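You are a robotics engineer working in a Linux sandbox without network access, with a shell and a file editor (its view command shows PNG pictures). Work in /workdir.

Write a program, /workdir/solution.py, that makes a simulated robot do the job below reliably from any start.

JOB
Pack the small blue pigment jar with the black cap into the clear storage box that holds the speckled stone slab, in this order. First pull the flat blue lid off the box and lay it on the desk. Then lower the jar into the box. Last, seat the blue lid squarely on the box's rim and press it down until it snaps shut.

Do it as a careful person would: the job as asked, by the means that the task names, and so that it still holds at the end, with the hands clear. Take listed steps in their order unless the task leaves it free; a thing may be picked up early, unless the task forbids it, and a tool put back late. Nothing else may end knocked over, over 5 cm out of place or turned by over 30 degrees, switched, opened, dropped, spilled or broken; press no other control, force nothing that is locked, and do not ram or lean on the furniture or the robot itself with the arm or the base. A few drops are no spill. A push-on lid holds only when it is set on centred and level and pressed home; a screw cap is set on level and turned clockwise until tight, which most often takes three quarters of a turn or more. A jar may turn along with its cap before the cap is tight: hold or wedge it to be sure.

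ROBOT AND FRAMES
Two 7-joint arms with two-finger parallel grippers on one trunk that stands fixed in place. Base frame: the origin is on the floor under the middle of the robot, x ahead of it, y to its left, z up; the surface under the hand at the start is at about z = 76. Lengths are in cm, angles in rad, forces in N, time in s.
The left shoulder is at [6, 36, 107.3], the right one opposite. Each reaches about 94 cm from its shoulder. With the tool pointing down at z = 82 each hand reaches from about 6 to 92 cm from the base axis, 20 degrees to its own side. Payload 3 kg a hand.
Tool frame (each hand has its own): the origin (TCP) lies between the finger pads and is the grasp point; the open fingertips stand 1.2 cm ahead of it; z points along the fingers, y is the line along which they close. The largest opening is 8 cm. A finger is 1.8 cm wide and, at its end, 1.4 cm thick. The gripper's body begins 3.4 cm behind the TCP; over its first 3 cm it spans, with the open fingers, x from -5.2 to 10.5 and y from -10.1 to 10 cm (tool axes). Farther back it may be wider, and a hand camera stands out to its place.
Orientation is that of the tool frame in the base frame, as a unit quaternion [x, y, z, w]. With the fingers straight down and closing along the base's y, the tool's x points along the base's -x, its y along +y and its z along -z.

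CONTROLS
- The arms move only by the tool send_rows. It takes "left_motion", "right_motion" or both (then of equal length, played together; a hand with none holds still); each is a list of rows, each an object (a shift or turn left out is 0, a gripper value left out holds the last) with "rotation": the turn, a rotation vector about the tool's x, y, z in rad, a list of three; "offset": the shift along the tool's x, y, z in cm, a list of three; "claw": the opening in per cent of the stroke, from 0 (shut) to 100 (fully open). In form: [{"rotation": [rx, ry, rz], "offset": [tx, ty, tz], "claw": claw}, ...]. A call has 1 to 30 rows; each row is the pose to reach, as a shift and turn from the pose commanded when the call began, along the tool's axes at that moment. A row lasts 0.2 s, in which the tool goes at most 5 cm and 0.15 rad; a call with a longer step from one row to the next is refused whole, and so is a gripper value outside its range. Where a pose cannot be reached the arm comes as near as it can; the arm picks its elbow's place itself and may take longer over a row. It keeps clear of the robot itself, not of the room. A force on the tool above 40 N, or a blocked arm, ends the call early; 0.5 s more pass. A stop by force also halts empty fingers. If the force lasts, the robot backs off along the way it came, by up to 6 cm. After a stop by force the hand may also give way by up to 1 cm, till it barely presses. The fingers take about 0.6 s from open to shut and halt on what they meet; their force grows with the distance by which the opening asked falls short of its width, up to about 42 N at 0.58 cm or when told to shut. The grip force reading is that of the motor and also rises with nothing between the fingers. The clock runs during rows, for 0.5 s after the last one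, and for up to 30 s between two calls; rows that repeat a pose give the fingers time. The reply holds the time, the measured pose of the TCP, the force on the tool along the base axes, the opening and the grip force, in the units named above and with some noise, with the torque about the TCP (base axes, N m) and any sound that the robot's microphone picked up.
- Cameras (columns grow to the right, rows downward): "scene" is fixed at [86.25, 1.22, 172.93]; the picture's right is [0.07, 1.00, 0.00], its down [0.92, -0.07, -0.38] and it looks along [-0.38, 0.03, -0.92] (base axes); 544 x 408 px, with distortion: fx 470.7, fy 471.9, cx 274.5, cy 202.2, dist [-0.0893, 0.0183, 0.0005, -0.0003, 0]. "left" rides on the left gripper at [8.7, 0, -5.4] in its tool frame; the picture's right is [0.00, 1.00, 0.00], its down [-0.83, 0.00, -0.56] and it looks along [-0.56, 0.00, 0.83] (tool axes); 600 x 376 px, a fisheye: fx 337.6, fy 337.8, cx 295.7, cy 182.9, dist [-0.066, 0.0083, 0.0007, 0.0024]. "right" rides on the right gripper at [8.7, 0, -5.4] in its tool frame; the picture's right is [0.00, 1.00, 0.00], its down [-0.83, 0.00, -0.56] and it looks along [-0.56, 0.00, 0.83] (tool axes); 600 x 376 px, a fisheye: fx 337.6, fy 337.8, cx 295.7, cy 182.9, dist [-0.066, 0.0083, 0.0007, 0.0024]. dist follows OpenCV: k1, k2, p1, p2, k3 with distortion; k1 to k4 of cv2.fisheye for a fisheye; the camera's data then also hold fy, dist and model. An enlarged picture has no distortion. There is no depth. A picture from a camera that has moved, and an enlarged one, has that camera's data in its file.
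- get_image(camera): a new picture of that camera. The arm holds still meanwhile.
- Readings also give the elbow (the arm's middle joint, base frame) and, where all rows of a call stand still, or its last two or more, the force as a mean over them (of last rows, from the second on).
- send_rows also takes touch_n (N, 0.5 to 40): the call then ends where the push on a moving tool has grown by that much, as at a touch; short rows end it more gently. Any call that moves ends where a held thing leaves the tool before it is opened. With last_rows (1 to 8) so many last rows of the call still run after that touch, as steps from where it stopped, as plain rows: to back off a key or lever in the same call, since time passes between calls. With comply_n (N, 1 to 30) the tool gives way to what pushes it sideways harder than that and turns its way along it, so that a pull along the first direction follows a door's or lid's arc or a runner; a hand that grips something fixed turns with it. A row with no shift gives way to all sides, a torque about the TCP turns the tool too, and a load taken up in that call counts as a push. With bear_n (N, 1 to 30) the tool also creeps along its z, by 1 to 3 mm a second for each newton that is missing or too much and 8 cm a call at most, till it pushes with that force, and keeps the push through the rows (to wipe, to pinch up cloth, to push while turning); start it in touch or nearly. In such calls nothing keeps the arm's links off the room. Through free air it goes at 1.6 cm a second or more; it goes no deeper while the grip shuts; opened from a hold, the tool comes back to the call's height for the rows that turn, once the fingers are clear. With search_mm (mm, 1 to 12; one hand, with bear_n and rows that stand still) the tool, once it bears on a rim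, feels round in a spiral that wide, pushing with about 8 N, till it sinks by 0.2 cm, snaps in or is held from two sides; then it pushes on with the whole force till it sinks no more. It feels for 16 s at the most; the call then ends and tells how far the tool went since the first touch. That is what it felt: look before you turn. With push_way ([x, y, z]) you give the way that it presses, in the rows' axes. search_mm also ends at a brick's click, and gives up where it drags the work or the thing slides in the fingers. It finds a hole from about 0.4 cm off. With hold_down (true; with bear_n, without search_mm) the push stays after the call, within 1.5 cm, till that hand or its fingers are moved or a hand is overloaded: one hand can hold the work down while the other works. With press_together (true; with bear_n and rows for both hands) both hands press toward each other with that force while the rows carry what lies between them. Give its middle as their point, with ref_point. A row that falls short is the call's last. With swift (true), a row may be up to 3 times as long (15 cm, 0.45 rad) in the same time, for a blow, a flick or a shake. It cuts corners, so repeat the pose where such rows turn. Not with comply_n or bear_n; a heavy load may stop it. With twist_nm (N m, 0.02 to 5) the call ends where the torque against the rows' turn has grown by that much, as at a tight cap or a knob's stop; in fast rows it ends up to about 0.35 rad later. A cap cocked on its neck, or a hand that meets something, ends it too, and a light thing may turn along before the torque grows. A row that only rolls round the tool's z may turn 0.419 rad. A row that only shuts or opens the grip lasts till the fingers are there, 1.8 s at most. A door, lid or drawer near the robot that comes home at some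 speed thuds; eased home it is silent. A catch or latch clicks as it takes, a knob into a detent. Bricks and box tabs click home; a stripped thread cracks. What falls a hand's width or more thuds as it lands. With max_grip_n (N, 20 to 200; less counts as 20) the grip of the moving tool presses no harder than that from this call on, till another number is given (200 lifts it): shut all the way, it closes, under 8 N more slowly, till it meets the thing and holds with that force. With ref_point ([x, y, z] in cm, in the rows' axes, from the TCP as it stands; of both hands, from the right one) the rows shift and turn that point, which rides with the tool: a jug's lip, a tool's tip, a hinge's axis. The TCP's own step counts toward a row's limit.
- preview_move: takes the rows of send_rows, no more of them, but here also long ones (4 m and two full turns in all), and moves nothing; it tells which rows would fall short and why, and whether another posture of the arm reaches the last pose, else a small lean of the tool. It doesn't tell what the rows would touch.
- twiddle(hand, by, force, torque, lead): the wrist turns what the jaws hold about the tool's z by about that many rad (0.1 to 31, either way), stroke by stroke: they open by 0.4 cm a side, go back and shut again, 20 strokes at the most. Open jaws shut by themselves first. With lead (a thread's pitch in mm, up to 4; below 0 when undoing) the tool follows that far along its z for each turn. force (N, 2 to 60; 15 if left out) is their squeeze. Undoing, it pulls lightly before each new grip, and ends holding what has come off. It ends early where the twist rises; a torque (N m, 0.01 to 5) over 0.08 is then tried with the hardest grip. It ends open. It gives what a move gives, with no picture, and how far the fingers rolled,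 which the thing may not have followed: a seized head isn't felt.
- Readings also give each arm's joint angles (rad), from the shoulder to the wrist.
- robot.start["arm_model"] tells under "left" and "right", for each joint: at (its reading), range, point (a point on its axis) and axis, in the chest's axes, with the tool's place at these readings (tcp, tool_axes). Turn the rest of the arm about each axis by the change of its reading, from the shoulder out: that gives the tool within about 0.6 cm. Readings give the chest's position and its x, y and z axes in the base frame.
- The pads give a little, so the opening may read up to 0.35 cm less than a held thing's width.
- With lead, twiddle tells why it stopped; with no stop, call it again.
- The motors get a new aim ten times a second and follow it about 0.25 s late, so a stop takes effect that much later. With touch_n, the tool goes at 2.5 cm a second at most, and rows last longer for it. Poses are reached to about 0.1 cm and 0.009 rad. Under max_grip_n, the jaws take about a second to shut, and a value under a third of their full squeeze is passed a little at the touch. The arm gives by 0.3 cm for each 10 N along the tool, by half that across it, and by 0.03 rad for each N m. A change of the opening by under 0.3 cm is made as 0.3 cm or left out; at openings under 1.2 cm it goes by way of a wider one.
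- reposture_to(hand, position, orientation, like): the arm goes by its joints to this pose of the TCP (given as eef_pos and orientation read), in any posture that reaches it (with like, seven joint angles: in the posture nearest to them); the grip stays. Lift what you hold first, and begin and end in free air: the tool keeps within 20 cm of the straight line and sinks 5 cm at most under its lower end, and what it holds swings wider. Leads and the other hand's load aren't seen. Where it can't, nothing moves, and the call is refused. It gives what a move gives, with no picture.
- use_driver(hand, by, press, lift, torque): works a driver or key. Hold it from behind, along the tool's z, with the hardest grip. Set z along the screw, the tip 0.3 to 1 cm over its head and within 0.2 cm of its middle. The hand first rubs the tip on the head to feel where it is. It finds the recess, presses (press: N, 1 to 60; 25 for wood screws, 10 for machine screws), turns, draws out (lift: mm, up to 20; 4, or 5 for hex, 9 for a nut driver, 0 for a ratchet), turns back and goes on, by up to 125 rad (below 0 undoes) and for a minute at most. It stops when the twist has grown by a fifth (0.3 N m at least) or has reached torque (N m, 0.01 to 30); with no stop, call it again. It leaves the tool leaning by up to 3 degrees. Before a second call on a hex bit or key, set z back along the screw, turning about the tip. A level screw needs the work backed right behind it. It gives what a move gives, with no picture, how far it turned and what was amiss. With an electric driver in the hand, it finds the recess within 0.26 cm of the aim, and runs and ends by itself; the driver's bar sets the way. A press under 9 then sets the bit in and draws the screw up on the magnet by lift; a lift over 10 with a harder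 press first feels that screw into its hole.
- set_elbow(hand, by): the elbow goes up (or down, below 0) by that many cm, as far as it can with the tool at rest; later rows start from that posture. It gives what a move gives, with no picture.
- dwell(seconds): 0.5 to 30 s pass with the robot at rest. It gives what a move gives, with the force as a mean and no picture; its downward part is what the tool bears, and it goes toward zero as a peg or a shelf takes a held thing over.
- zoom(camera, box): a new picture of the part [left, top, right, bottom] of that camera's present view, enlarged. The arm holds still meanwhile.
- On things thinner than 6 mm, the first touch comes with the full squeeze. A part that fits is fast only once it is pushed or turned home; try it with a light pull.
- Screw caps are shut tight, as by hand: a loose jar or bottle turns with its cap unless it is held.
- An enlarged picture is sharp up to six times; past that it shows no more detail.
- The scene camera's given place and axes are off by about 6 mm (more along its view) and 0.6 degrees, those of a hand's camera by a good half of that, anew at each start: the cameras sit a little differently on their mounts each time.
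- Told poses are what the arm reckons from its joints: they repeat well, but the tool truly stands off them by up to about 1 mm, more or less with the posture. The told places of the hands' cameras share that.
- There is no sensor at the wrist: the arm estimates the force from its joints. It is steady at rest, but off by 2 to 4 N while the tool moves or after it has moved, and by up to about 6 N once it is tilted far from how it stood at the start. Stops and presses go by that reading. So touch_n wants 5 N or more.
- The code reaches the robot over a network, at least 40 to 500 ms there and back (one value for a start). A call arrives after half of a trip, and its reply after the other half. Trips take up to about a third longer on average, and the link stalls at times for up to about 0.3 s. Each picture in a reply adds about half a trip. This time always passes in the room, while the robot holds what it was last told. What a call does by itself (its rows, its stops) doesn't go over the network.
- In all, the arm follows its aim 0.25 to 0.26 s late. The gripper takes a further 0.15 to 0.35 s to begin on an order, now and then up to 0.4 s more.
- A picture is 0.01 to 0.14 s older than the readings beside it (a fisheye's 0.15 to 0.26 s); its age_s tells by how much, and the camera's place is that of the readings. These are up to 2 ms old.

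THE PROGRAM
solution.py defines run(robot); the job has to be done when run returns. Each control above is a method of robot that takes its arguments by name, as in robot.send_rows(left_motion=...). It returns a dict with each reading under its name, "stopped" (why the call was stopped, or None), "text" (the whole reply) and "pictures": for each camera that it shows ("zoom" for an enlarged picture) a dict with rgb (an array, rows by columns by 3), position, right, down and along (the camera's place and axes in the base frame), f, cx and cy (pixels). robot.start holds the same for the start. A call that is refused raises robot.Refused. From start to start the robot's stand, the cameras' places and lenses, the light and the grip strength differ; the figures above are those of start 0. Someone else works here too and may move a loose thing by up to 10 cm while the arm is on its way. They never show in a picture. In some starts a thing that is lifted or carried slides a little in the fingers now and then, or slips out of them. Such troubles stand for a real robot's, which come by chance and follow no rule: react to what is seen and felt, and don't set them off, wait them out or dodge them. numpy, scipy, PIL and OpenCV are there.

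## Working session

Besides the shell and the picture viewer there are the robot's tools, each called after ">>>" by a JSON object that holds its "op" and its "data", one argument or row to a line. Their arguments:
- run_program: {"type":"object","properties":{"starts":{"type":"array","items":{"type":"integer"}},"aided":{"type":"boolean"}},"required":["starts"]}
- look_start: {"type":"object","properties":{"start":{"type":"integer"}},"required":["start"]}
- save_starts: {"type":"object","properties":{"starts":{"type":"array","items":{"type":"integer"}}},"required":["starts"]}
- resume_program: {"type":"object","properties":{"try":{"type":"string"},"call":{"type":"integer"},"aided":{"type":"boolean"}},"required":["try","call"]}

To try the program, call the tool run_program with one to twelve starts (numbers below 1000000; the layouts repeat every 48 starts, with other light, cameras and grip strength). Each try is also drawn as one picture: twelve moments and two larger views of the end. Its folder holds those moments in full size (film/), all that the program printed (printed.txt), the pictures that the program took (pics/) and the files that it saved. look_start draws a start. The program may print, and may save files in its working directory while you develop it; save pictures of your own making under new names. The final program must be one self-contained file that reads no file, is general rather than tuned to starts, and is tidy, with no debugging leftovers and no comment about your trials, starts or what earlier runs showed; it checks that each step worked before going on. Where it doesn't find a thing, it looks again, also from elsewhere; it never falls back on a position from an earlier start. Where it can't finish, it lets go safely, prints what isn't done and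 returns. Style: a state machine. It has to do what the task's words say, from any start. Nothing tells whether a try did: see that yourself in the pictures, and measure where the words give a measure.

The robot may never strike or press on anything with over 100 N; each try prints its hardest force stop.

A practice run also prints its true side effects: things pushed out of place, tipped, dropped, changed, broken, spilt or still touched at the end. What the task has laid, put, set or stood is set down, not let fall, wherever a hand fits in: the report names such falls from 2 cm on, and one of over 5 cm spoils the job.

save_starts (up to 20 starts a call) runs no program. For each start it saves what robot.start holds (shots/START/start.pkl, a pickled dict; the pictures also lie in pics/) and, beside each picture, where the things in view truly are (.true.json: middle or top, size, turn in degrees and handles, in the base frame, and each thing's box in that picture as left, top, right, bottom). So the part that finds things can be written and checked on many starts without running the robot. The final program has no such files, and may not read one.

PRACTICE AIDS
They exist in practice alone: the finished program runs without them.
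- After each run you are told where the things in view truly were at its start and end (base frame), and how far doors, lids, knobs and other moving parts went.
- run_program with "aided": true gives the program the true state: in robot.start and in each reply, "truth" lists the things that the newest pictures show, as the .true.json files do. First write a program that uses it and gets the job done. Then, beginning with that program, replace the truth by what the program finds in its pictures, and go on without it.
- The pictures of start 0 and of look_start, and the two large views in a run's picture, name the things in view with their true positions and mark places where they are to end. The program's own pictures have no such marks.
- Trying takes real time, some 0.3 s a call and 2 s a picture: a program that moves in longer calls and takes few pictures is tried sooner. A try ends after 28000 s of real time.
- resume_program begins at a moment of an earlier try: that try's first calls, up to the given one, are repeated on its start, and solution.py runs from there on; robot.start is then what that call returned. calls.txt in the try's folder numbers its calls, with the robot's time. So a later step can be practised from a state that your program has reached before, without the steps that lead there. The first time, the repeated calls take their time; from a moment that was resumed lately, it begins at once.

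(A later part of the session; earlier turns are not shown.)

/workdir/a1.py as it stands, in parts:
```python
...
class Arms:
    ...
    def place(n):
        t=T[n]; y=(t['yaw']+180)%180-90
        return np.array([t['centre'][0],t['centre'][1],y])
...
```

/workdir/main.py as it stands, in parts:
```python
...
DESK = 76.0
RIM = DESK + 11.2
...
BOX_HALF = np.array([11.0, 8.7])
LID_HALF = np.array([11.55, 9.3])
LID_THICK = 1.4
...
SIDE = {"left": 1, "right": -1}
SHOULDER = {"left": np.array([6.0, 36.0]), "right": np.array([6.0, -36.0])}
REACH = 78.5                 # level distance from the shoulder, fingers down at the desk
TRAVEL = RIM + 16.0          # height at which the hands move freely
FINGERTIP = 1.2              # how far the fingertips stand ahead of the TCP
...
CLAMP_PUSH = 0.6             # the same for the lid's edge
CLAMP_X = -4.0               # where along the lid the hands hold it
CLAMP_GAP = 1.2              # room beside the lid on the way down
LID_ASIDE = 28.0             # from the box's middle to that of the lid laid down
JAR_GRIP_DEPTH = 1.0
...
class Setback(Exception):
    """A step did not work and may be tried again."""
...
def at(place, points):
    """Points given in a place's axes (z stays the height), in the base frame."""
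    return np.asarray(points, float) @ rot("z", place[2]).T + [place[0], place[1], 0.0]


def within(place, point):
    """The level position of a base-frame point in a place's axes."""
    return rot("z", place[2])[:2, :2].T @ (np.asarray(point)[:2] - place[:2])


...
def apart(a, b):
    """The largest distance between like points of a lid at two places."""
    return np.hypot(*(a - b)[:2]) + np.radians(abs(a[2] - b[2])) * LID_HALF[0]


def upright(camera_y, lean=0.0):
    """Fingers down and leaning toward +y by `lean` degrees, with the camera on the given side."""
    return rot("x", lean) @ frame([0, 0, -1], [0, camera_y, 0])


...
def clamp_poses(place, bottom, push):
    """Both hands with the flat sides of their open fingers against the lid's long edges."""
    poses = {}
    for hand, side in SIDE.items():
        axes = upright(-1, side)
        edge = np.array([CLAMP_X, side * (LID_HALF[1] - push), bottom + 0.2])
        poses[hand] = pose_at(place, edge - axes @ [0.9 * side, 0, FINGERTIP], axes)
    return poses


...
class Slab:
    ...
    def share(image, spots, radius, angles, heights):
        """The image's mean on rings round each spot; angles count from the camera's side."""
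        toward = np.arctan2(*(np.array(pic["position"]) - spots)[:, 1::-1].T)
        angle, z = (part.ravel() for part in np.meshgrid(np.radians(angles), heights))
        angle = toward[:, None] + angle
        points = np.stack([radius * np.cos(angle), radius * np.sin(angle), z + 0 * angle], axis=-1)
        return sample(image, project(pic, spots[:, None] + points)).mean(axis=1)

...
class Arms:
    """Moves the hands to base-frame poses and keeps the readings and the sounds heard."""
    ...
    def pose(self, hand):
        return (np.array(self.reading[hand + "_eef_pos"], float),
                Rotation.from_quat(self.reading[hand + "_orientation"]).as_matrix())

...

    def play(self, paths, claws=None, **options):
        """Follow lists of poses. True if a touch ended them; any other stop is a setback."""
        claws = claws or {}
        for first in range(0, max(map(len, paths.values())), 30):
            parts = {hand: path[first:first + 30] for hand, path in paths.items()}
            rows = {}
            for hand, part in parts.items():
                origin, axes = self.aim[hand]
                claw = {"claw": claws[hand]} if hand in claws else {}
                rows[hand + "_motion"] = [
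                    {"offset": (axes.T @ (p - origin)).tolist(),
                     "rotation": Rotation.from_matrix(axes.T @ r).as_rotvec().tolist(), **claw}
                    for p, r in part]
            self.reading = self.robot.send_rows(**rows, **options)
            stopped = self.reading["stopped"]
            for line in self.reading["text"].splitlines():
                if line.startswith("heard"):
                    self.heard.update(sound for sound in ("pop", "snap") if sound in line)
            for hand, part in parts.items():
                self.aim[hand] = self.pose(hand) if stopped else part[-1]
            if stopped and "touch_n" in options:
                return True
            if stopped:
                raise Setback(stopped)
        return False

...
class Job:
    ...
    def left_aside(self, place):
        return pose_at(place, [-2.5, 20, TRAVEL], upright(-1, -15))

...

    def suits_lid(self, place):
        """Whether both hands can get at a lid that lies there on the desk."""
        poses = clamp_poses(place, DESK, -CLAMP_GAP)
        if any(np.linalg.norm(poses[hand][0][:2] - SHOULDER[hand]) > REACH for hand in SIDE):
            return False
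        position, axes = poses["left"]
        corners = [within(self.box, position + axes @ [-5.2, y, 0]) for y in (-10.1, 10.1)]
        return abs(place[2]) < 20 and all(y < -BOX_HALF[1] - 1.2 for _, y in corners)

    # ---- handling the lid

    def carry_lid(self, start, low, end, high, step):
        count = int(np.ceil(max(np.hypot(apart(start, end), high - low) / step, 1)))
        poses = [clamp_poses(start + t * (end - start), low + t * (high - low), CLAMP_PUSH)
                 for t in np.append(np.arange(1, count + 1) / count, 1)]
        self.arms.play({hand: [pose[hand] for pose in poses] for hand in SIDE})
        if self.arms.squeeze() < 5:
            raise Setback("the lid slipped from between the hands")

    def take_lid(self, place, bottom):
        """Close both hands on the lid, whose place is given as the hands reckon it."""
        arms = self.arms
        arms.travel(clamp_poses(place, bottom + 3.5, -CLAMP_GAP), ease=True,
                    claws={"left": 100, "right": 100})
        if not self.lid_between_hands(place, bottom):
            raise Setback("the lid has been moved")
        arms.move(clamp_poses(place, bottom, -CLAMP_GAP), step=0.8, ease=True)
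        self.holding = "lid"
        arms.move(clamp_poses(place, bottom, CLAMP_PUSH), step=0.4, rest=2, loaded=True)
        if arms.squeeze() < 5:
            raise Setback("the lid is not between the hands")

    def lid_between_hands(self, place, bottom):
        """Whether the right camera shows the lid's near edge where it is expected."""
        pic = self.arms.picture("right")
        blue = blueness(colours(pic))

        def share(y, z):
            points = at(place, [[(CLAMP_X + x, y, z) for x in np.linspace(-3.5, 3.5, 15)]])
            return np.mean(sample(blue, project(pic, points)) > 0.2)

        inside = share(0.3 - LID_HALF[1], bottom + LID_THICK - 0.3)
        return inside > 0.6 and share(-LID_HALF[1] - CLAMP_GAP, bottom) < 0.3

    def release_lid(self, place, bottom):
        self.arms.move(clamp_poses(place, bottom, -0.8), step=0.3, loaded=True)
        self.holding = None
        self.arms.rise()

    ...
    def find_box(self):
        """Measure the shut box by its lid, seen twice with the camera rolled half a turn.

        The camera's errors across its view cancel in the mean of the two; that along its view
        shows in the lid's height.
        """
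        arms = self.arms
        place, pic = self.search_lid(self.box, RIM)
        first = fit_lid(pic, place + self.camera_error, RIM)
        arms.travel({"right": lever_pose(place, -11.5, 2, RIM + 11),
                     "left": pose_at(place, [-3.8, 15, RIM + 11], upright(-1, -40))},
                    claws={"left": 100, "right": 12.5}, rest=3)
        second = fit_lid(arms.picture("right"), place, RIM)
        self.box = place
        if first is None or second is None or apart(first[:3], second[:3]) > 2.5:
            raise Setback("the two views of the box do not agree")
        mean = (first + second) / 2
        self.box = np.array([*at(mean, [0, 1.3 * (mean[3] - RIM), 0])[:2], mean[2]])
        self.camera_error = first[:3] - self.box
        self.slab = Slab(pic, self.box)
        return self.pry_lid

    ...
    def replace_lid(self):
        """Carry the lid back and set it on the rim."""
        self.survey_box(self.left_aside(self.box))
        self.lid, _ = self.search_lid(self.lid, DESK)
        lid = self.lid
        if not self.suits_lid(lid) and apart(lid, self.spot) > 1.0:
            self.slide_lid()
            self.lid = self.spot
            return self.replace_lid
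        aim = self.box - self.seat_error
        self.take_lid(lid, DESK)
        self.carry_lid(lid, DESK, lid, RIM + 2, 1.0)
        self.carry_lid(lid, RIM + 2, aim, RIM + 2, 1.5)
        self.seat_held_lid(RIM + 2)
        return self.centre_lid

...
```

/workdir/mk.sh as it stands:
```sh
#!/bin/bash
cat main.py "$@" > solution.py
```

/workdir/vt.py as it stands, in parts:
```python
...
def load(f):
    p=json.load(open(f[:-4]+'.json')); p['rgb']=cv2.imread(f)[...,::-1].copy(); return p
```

```bash
cd /workdir; sed -n 22,40p runs/019_start0/calls.txt | tr '\n' ';'; cat > x1.py <<'EOF'


def run(robot):
    A=Arms(robot); print(A.reading['left_joint angles'],A.reading['right_joint angles'],A.reading['left_elbow'],A.reading['right_elbow'],A.pose('left')[0])
    a=np.array([65.,0,0.5]); b=np.array([64.5,-28,0])
    poses=[clamp_poses(a+t*(b-a),RIM+2,0.6) for t in np.arange(1,21)/20]
    rows={}
    for h in SIDE:
        o,ax=A.aim[h]
        rows[h+'_motion']=[{"offset": (ax.T @ (p[h][0] - o)).tolist(),"rotation": Rotation.from_matrix(ax.T @ p[h][1]).as_rotvec().tolist()} for p in poses]
    print(robot.preview_move(**rows)['text'][:900])
    print(robot.start.get('arm_model',{}).get('left'))
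    import pickle
EOF
./mk.sh x1.py; python - <<'EOF'
import pickle
st=pickle.load(open('/workdir/shots/0/start.pkl','rb'))
print(st['arm_model']['left'])
EOF
```

```text
22 39.2 s send_rows;23 39.4 s zoom;24 41.5 s send_rows;25 43.1 s send_rows;26 43.3 s get_image;27 45.9 s send_rows;28 47.9 s send_rows;29 49.6 s send_rows;30 52.3 s send_rows;31 53.6 s send_rows;32 55.2 s send_rows;33 57.7 s send_rows;34 57.9 s zoom;35 60.5 s get_image;36 62.7 s get_image;37 64.6 s send_rows;38 64.8 s zoom;39 67.4 s get_image;40 69.7 s get_image;{'at': [0.0466, -0.21607, 0.07575, 2.00538, 0.01606, 1.35228, 0.11572], 'range': [[-2.86234, 2.86234], [-1.72788, 1.72788], [-2.86234, 2.86234], [0.10472, 3.03687], [-2.86234, 2.86234], [-0.57596, 3.12414], [-3.64774, 2.07694]], 'point': [[6.0, 36.0, 0.0], [6.0, 36.0, 0.0], [-0.77, 36.32, 30.87], [7.23, 35.32, 32.63], [46.22, 30.6, 32.33], [46.22, 30.6, 32.33], [54.96, 29.58, 21.63]], 'axis': [[0.0, 0.0, -1.0], [0.0467, 0.9989, 0.0], [0.2141, -0.01, -0.9768], [0.1203, 0.9926, 0.0162], [-0.9694, 0.114, 0.2173], [0.1169, 0.9932, 0.0005], [0.0006, -0.0006, 1.0]], 'slides': [False, False, False, False, False, False, False], 'tcp': [54.95, 29.58, 11.63], 'tool_axes': [[-1.0, 0.0014, 0.0006], [0.0014, 1.0, 0.0006], [-0.0006, 0.0006, -1.0]]}
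```

View /workdir/runs/019_start0/film.png

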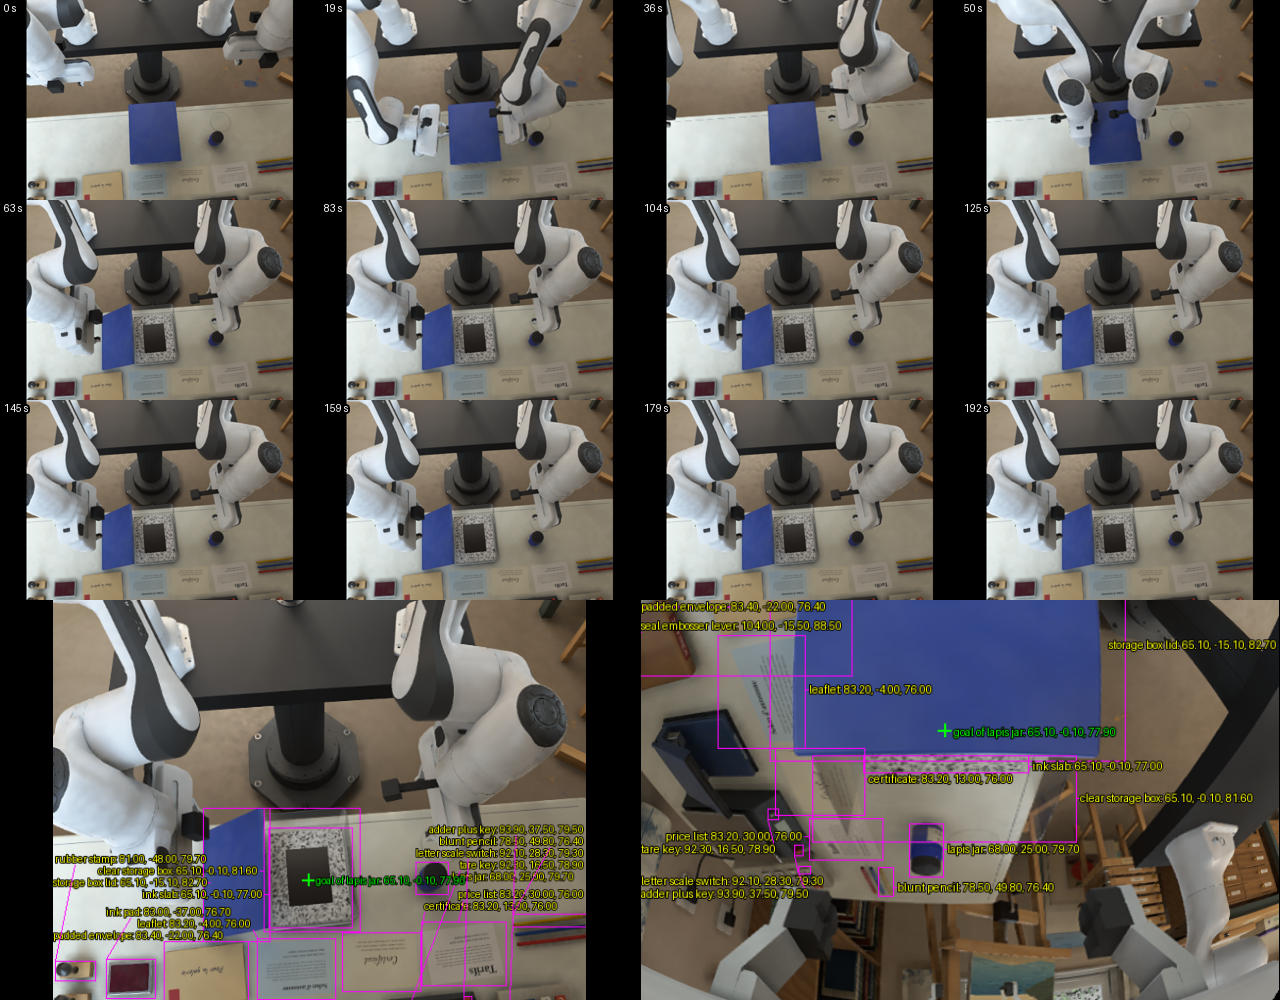

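>>> {"op": "resume_program", "data": {
  "try": "runs/019_start0",
  "call": 29
}}

```text
start 0: the program ran to its end; ended at 50 s after 1 calls; force stops 0; side effects: lidded box/cap is still touched; picture: runs/020_start0/film.png
truly, at the start (base frame, cm): clear storage box middle [65.0, 0.0, 81.6], turned -90.0 degrees; lapis jar middle [68.0, 25.0, 79.7], turned -90.0 degrees; storage box lid middle [65.0, 0.0, 87.9], turned -90.0 degrees; ink slab middle [65.0, 0.0, 77.0], turned 0.0 degrees
truly, at the end (base frame, cm): clear storage box middle [65.1, -0.1, 81.6], turned -89.0 degrees; lapis jar middle [68.0, 25.0, 79.7], turned -90.0 degrees; storage box lid middle [65.2, -0.2, 89.9], turned -89.0 degrees; ink slab middle [65.1, -0.1, 77.0], turned 1.0 degrees; certificate middle [83.2, 13.0, 76.0], turned -92.0 degrees; leaflet middle [83.2, -4.0, 76.0], its own corners [[78.0, 3.5, 76.0], [77.9, -11.5, 76.0], [88.4, -11.5, 76.0], [88.4, 3.5, 76.0]], 100% lying open; padded envelope middle [83.4, -22.0, 76.4], turned -87.0 degrees; desk stamp drawer middle [74.1, 26.6, 65.0], slid to 0.0 (shut 0.0, open 36.0); price list middle [83.2, 30.0, 76.0], its own corners [[77.7, 37.3, 76.0], [78.2, 22.3, 76.0], [88.7, 22.7, 76.0], [88.2, 37.7, 76.0]], 100% lying open; tare key middle [92.3, 16.5, 78.9], slid to -0.0 (shut 0.0, open 0.3); ink pad middle [83.0, -37.0, 76.7], turned -90.0 degrees; letter scale switch middle [92.1, 28.3, 79.3], slid to 0.0 (shut 0.0, open 1.4); hole punch lever middle [99.6, 3.0, 82.6], turned to -0.0 degrees (shut 0.0, open 20.0); desk card drawer middle [74.1, -38.6, 65.0], slid to 0.0 (shut 0.0, open 36.0); hole punch middle [99.3, 3.0, 78.5], turned -90.0 degrees; seal embosser lever middle [104.0,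 -15.5, 88.5], turned to -0.0 degrees (shut 0.0, open 20.0)
truly, parts that move: seal embosser lever turns from 0 (shut) to 20 (open) degrees: -0 at the start, -0 to -0 on the way, -0 at the end; desk stamp drawer slides from 0 (shut) to 360 (open) mm: 0 at the start, 0 to 0 on the way, 0 at the end; letter scale switch slides from 0 (shut) to 14 (open) mm: 0 at the start, 0 to 0 on the way, 0 at the end; tare key slides from 0 (shut) to 3 (open) mm: -0 at the start, -0 to -0 on the way, -0 at the end; desk card drawer slides from 0 (shut) to 360 (open) mm: 0 at the start, 0 to 0 on the way, 0 at the end; hole punch lever turns from 0 (shut) to 20 (open) degrees: -0 at the start, -0 to -0 on the way, -0 at the end; adder plus key slides from 0 (shut) to 3 (open) mm: -0 at the start, -0 to -0 on the way, -0 at the end
[0.398, 0.394, 0.051, 1.983, -0.052, 0.778, 2.07] [0.349, 0.398, 0.093, 1.979, -0.073, 0.778, -1.101] [24.01, 28.02, 133.3] [24.41, -28.49, 133.29] [61.01  9.94 90.6 ]
left hand would fall short: row 5, 6, 7, 8, 9, 10, 11, 12, 13, 14, 15, 16, 17, 18, 19, 20 (row 5: the arm would meet the other arm; short by 0.8 cm and 0.0 rad; no clear posture reaches the last pose from here)
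{'at': [0.0466, -0.21607, 0.07575, 2.00538, 0.01606, 1.35228, 0.11572], 'range': [[-2.86234, 2.86234], [-1.72788, 1.72788], [-2.86234, 2.86234], [0.10472, 3.03687], [-2.86234, 2.86234], [-0.57596, 3.12414], [-3.64774, 2.07694]], 'point': [[6.0, 36.0, 0.0], [6.0, 36.0, 0.0], [-0.77, 36.32, 30.87], [7.23, 35.32, 32.63], [46.22, 30.6, 32.33], [46.22, 30.6, 32.33], [54.96, 29.58, 21.63]], 'axis': [[0.0, 0.0, -1.0], [0.0467, 0.9989, 0.0], [0.2141, -0.01, -0.9768], [0.1203, 0.9926, 0.0162], [-0.9694, 0.114, 0.2173], [0.1169, 0.9932, 0.0005], [0.0006, -0.0006, 1.0]], 'slides': [False, False, False, False, False, False, False], 'tcp': [54.95, 29.58, 11.63], 'tool_axes': [[-1.0, 0.0014, 0.0006], [0.0014, 1.0, 0.0006], [-0.0006, 0.0006, -1.0]]}
```

```bash
cd /workdir; cat > ed.py <<'EOF'
s=open('/workdir/main.py').read()
def rep(a,b,c=1):
    global s
    assert s.count(a)>=1,a
    s=s.replace(a,b) if c==0 else s.replace(a,b,c)
def between(a,b,new):
    global s
    i=s.index(a); j=s.index(b,i); s=s[:i]+new+s[j:]
def save(): open('/workdir/main.py','w').write(s)
EOF
python - <<'EOF'
from ed import *
rep('''        axes = upright(-1, side)
''','''        axes = upright(side, side)
''')
rep('[0.9 * side, 0, FINGERTIP]','[-0.9, 0, FINGERTIP]')
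rep('CLAMP_X = -4.0 ','CLAMP_X = -5.0 ')
rep('CLAMP_GAP = 1.2 ','CLAMP_GAP = 0.7 ')
rep('LID_ASIDE = 28.0 ','LID_ASIDE = 31.0 ')
rep('REACH = 78.5 ','REACH = 79.5 ')
rep('[-2.5, 20, TRAVEL], upright(-1, -15))','[-2.5, 20, TRAVEL], upright(1))')
between('    def suits_lid(','    # ---- handling','''    def suits_lid(self, place, margin=0.9):
        """Whether both hands can get at a lid that lies there, the left camera clear of the box."""
        poses = clamp_poses(place, DESK, -CLAMP_GAP)
        if any(np.linalg.norm(poses[hand][0][:2] - SHOULDER[hand]) > REACH - margin for hand in SIDE):
            return False
        position, axes = poses["left"]
        corners = [within(self.box, position + axes @ [x, y, 0])
                   for x, y in ((10.6, -3), (10.6, 3), (5.2, -10.1), (5.2, 10.1))]
        return abs(place[2]) < 20 and all(y < -BOX_HALF[1] - margin for _, y in corners)

''')
rep('if not self.suits_lid(lid) and apart(lid, self.spot) > 1.0:','if not self.suits_lid(lid, margin=0.3):')
rep('''        self.box = np.array([*at(mean, [0, 1.3 * (mean[3] - RIM), 0])[:2], mean[2]])''','''        self.box = np.array([*at(mean, [0, 1.3 * (mean[3] - RIM), 0])[:2], first[2]])''')
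rep('''    def play(self, paths, claws=None, **options):''','''    def play(self, paths, claws=None, preview=False, **options):''')
rep('''            self.reading = self.robot.send_rows(**rows, **options)
''','''            if preview and "fall short" in self.robot.preview_move(**rows)["text"]:
                raise Setback("the arms cannot follow that way")
            self.reading = self.robot.send_rows(**rows, **options)
''')
rep('''        self.arms.play({hand: [pose[hand] for pose in poses] for hand in SIDE})''','''        self.arms.play({hand: [pose[hand] for pose in poses] for hand in SIDE},
                       preview=apart(start, end) > 3)''')
rep('''bottom + 3.5, -CLAMP_GAP), ease=True,''','''bottom + 3, -CLAMP_GAP), step=2.5, ease=True,''')
rep('clamp_poses(place, bottom, -0.8), step=0.3','clamp_poses(place, bottom, -CLAMP_GAP), step=0.3')
rep('''at(place, [[(CLAMP_X + x''','''at(place, [[(CLAMP_X + x''')
rep('share(-LID_HALF[1] - CLAMP_GAP, bottom) < 0.3','share(-LID_HALF[1] - 1.2, bottom) < 0.3')
rep('inside = share(0.3 - LID_HALF[1], bottom + LID_THICK - 0.3)','inside = share(0.5 - LID_HALF[1], bottom + LID_THICK)')
save()
EOF
./mk.sh dev.py; python -c "import solution"
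```

```text
(no output)
```

>>> {"op": "run_program", "data": {
  "starts": [0,1],
  "aided": true
}}

```text
start 0: the program ran to its end; ended at 185 s after 104 calls; force stops 0; side effects: none; picture: runs/021_start0/film.png
truly, at the start (base frame, cm): clear storage box middle [65.0, 0.0, 81.6], turned -90.0 degrees; lapis jar middle [68.0, 25.0, 79.7], turned -90.0 degrees; storage box lid middle [65.0, 0.0, 87.9], turned -90.0 degrees; ink slab middle [65.0, 0.0, 77.0], turned 0.0 degrees
truly, at the end (base frame, cm): clear storage box middle [65.3, -0.1, 81.6], turned -89.0 degrees; lapis jar middle [65.1, -0.1, 81.3], turned -89.0 degrees; storage box lid middle [65.3, -0.1, 87.9], turned -90.0 degrees; ink slab middle [65.2, -0.1, 77.0], turned 1.0 degrees; leaflet middle [83.2, -4.0, 76.0], its own corners [[78.0, 3.5, 76.0], [77.9, -11.5, 76.0], [88.4, -11.5, 76.0], [88.4, 3.5, 76.0]], 100% lying open; price list middle [83.2, 30.0, 76.0], its own corners [[77.7, 37.3, 76.0], [78.2, 22.3, 76.0], [88.7, 22.7, 76.0], [88.2, 37.7, 76.0]], 100% lying open; certificate middle [83.2, 13.0, 76.0], turned -92.0 degrees; letter scale switch middle [92.1, 28.3, 79.3], slid to 0.0 (shut 0.0, open 1.4); padded envelope middle [83.4, -22.0, 76.4], turned -87.0 degrees; tare key middle [92.3, 16.5, 78.9], slid to -0.0 (shut 0.0, open 0.3); blunt pencil middle [78.5, 49.8, 76.4], turned 1.0 degrees; hole punch lever middle [99.6, 3.0, 82.6], turned to -0.0 degrees (shut 0.0, open 20.0); blunt pencil middle [80.5, 49.8, 76.4], turned 1.0 degrees; adder plus key middle [93.9, 37.5, 79.5], slid to -0.0 (shut 0.0, open 0.3); blunt pencil middle [82.5, 49.8, 76.4], turned 0.0 degrees; adder equals key middle [93.9, 40.5, 79.5], slid to -0.0 (shut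 0.0, open 0.3)
truly, parts that move: seal embosser lever turns from 0 (shut) to 20 (open) degrees: -0 at the start, -0 to -0 on the way, -0 at the end; desk stamp drawer slides from 0 (shut) to 360 (open) mm: 0 at the start, 0 to 0 on the way, 0 at the end; letter scale switch slides from 0 (shut) to 14 (open) mm: 0 at the start, 0 to 0 on the way, 0 at the end; tare key slides from 0 (shut) to 3 (open) mm: -0 at the start, -0 to -0 on the way, -0 at the end; desk card drawer slides from 0 (shut) to 360 (open) mm: 0 at the start, 0 to 0 on the way, 0 at the end; hole punch lever turns from 0 (shut) to 20 (open) degrees: -0 at the start, -0 to -0 on the way, -0 at the end; adder plus key slides from 0 (shut) to 3 (open) mm: -0 at the start, -0 to -0 on the way, -0 at the end; adder equals key slides from 0 (shut) to 3 (open) mm: -0 at the start, -0 to -0 on the way, -0 at the end

find_box@0 err [-0.11 -0.03  0.13] cam [0.03 0.16 0.  ] 
pry_lid@13 <heard: pop> F [ -1.7 -16.2  -4. ] was [ -2.3 -16.7  -6.4] spot [ -0.5  -31.25  -0.13] 
lay_lid@35 lid-box [-0.   -0.02 -0.07] true [0. 0. 0.] sq14 {L 64.5 -31.3 76.7 0 0} 
stow_jar@69 jarerr [ 0.03 -0.01] {J 65 -0.2 93.6 1 0} <stopped in row 13 (left hand): the force on the tool changed by as much as was asked; the > {J 65 -0.1 81.3 1 0} 
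replace_lid@117 sq14 
centre_lid@152 {L 65.2 -0.1 88.1 1 0} lid-box [0.09 0.01 0.62] true [0. 0. 0.] sq14 
centre_lid@170 lid-box [ 0.07 -0.02 -0.28] true [ 0.  0. -1.] 
press_lid@172 <heard: snap> F [-7.  -5.5 22.4] was [-2.2 -1.9 18.3] Done: the jar is in the box and the lid has snapped shut.

start 1: the program ran to its end; ended at 167 s after 94 calls; force stops 0; side effects: none; picture: runs/021_start1/film.png
truly, at the start (base frame, cm): clear storage box middle [60.0, 0.0, 81.6], turned -90.0 degrees; lapis jar middle [63.0, 25.0, 79.7], turned -90.0 degrees; storage box lid middle [60.0, 0.0, 87.9], turned -90.0 degrees; ink slab middle [60.0, 0.0, 77.0], turned 0.0 degrees; padded envelope middle [78.4, -22.0, 76.4], turned -87.0 degrees
truly, at the end (base frame, cm): clear storage box middle [60.1, 0.0, 81.6], turned -90.0 degrees; lapis jar middle [54.9, 3.7, 81.3], turned -97.0 degrees; storage box lid middle [60.1, 0.0, 87.9], turned -90.0 degrees; ink slab middle [60.1, 0.0, 77.0], turned 0.0 degrees; leaflet middle [78.2, -4.0, 76.0], its own corners [[73.0, 3.5, 76.0], [72.9, -11.5, 76.0], [83.4, -11.5, 76.0], [83.4, 3.5, 76.0]], 100% lying open; price list middle [78.2, 30.0, 76.0], its own corners [[72.7, 37.3, 76.0], [73.2, 22.3, 76.0], [83.7, 22.7, 76.0], [83.2, 37.7, 76.0]], 100% lying open; certificate middle [78.2, 13.0, 76.0], turned -92.0 degrees; letter scale switch middle [87.1, 28.3, 79.3], slid to 0.0 (shut 0.0, open 1.4); padded envelope middle [78.4, -22.0, 76.4], turned -87.0 degrees; tare key middle [87.3, 16.5, 78.9], slid to -0.0 (shut 0.0, open 0.3); blunt pencil middle [73.5, 49.8, 76.4], turned 1.0 degrees; hole punch lever middle [94.6, 3.0, 82.6], turned to -0.0 degrees (shut 0.0, open 20.0); blunt pencil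 middle [75.5, 49.8, 76.4], turned 1.0 degrees; adder plus key middle [88.9, 37.5, 79.5], slid to -0.0 (shut 0.0, open 0.3); blunt pencil middle [77.5, 49.8, 76.4], turned 0.0 degrees; adder equals key middle [88.9, 40.5, 79.5], slid to -0.0 (shut 0.0, open 0.3)
truly, parts that move: seal embosser lever turns from 0 (shut) to 20 (open) degrees: -0 at the start, -0 to -0 on the way, -0 at the end; desk card drawer slides from 0 (shut) to 360 (open) mm: 0 at the start, 0 to 0 on the way, 0 at the end; desk stamp drawer slides from 0 (shut) to 360 (open) mm: 0 at the start, 0 to 0 on the way, 0 at the end; letter scale switch slides from 0 (shut) to 14 (open) mm: 0 at the start, 0 to 0 on the way, 0 at the end; tare key slides from 0 (shut) to 3 (open) mm: -0 at the start, -0 to -0 on the way, -0 at the end; hole punch lever turns from 0 (shut) to 20 (open) degrees: -0 at the start, -0 to -0 on the way, -0 at the end; adder plus key slides from 0 (shut) to 3 (open) mm: -0 at the start, -0 to -0 on the way, -0 at the end; adder equals key slides from 0 (shut) to 3 (open) mm: -0 at the start, -0 to -0 on the way, -0 at the end

find_box@0 err [ 0.   -0.02 -0.11] cam [0.22 0.5  0.  ] 
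pry_lid@12 <heard: pop> F [ -0.4 -14.3  -1.2] was [  1.2 -14.3  -3.2] spot [ -0.25 -31.25   0.11] 
lay_lid@35 lid-box [ 0.01 -0.02 -0.05] true [0. 0. 0.] sq17 {L 59.8 -31.3 76.7 0 0} 
stow_jar@69 jarerr [ 0.06 -0.08] {J 60.1 -0.1 93.5 0 0} <stopped in row 13 (left hand): the force on the tool changed by as much as was asked; the > {J 60.1 -0.1 81.3 0 0} 
replace_lid@119 sq16 
centre_lid@153 {L 60.1 0 88.1 0 0} lid-box [ 0.01  0.02 -0.03] true [0.  0.1 0. ] 
press_lid@155 <heard: snap> F [-7.6 -5.9 22. ] was [-5.6 -4.7 17.9] Done: the jar is in the box and the lid has snapped shut.
```

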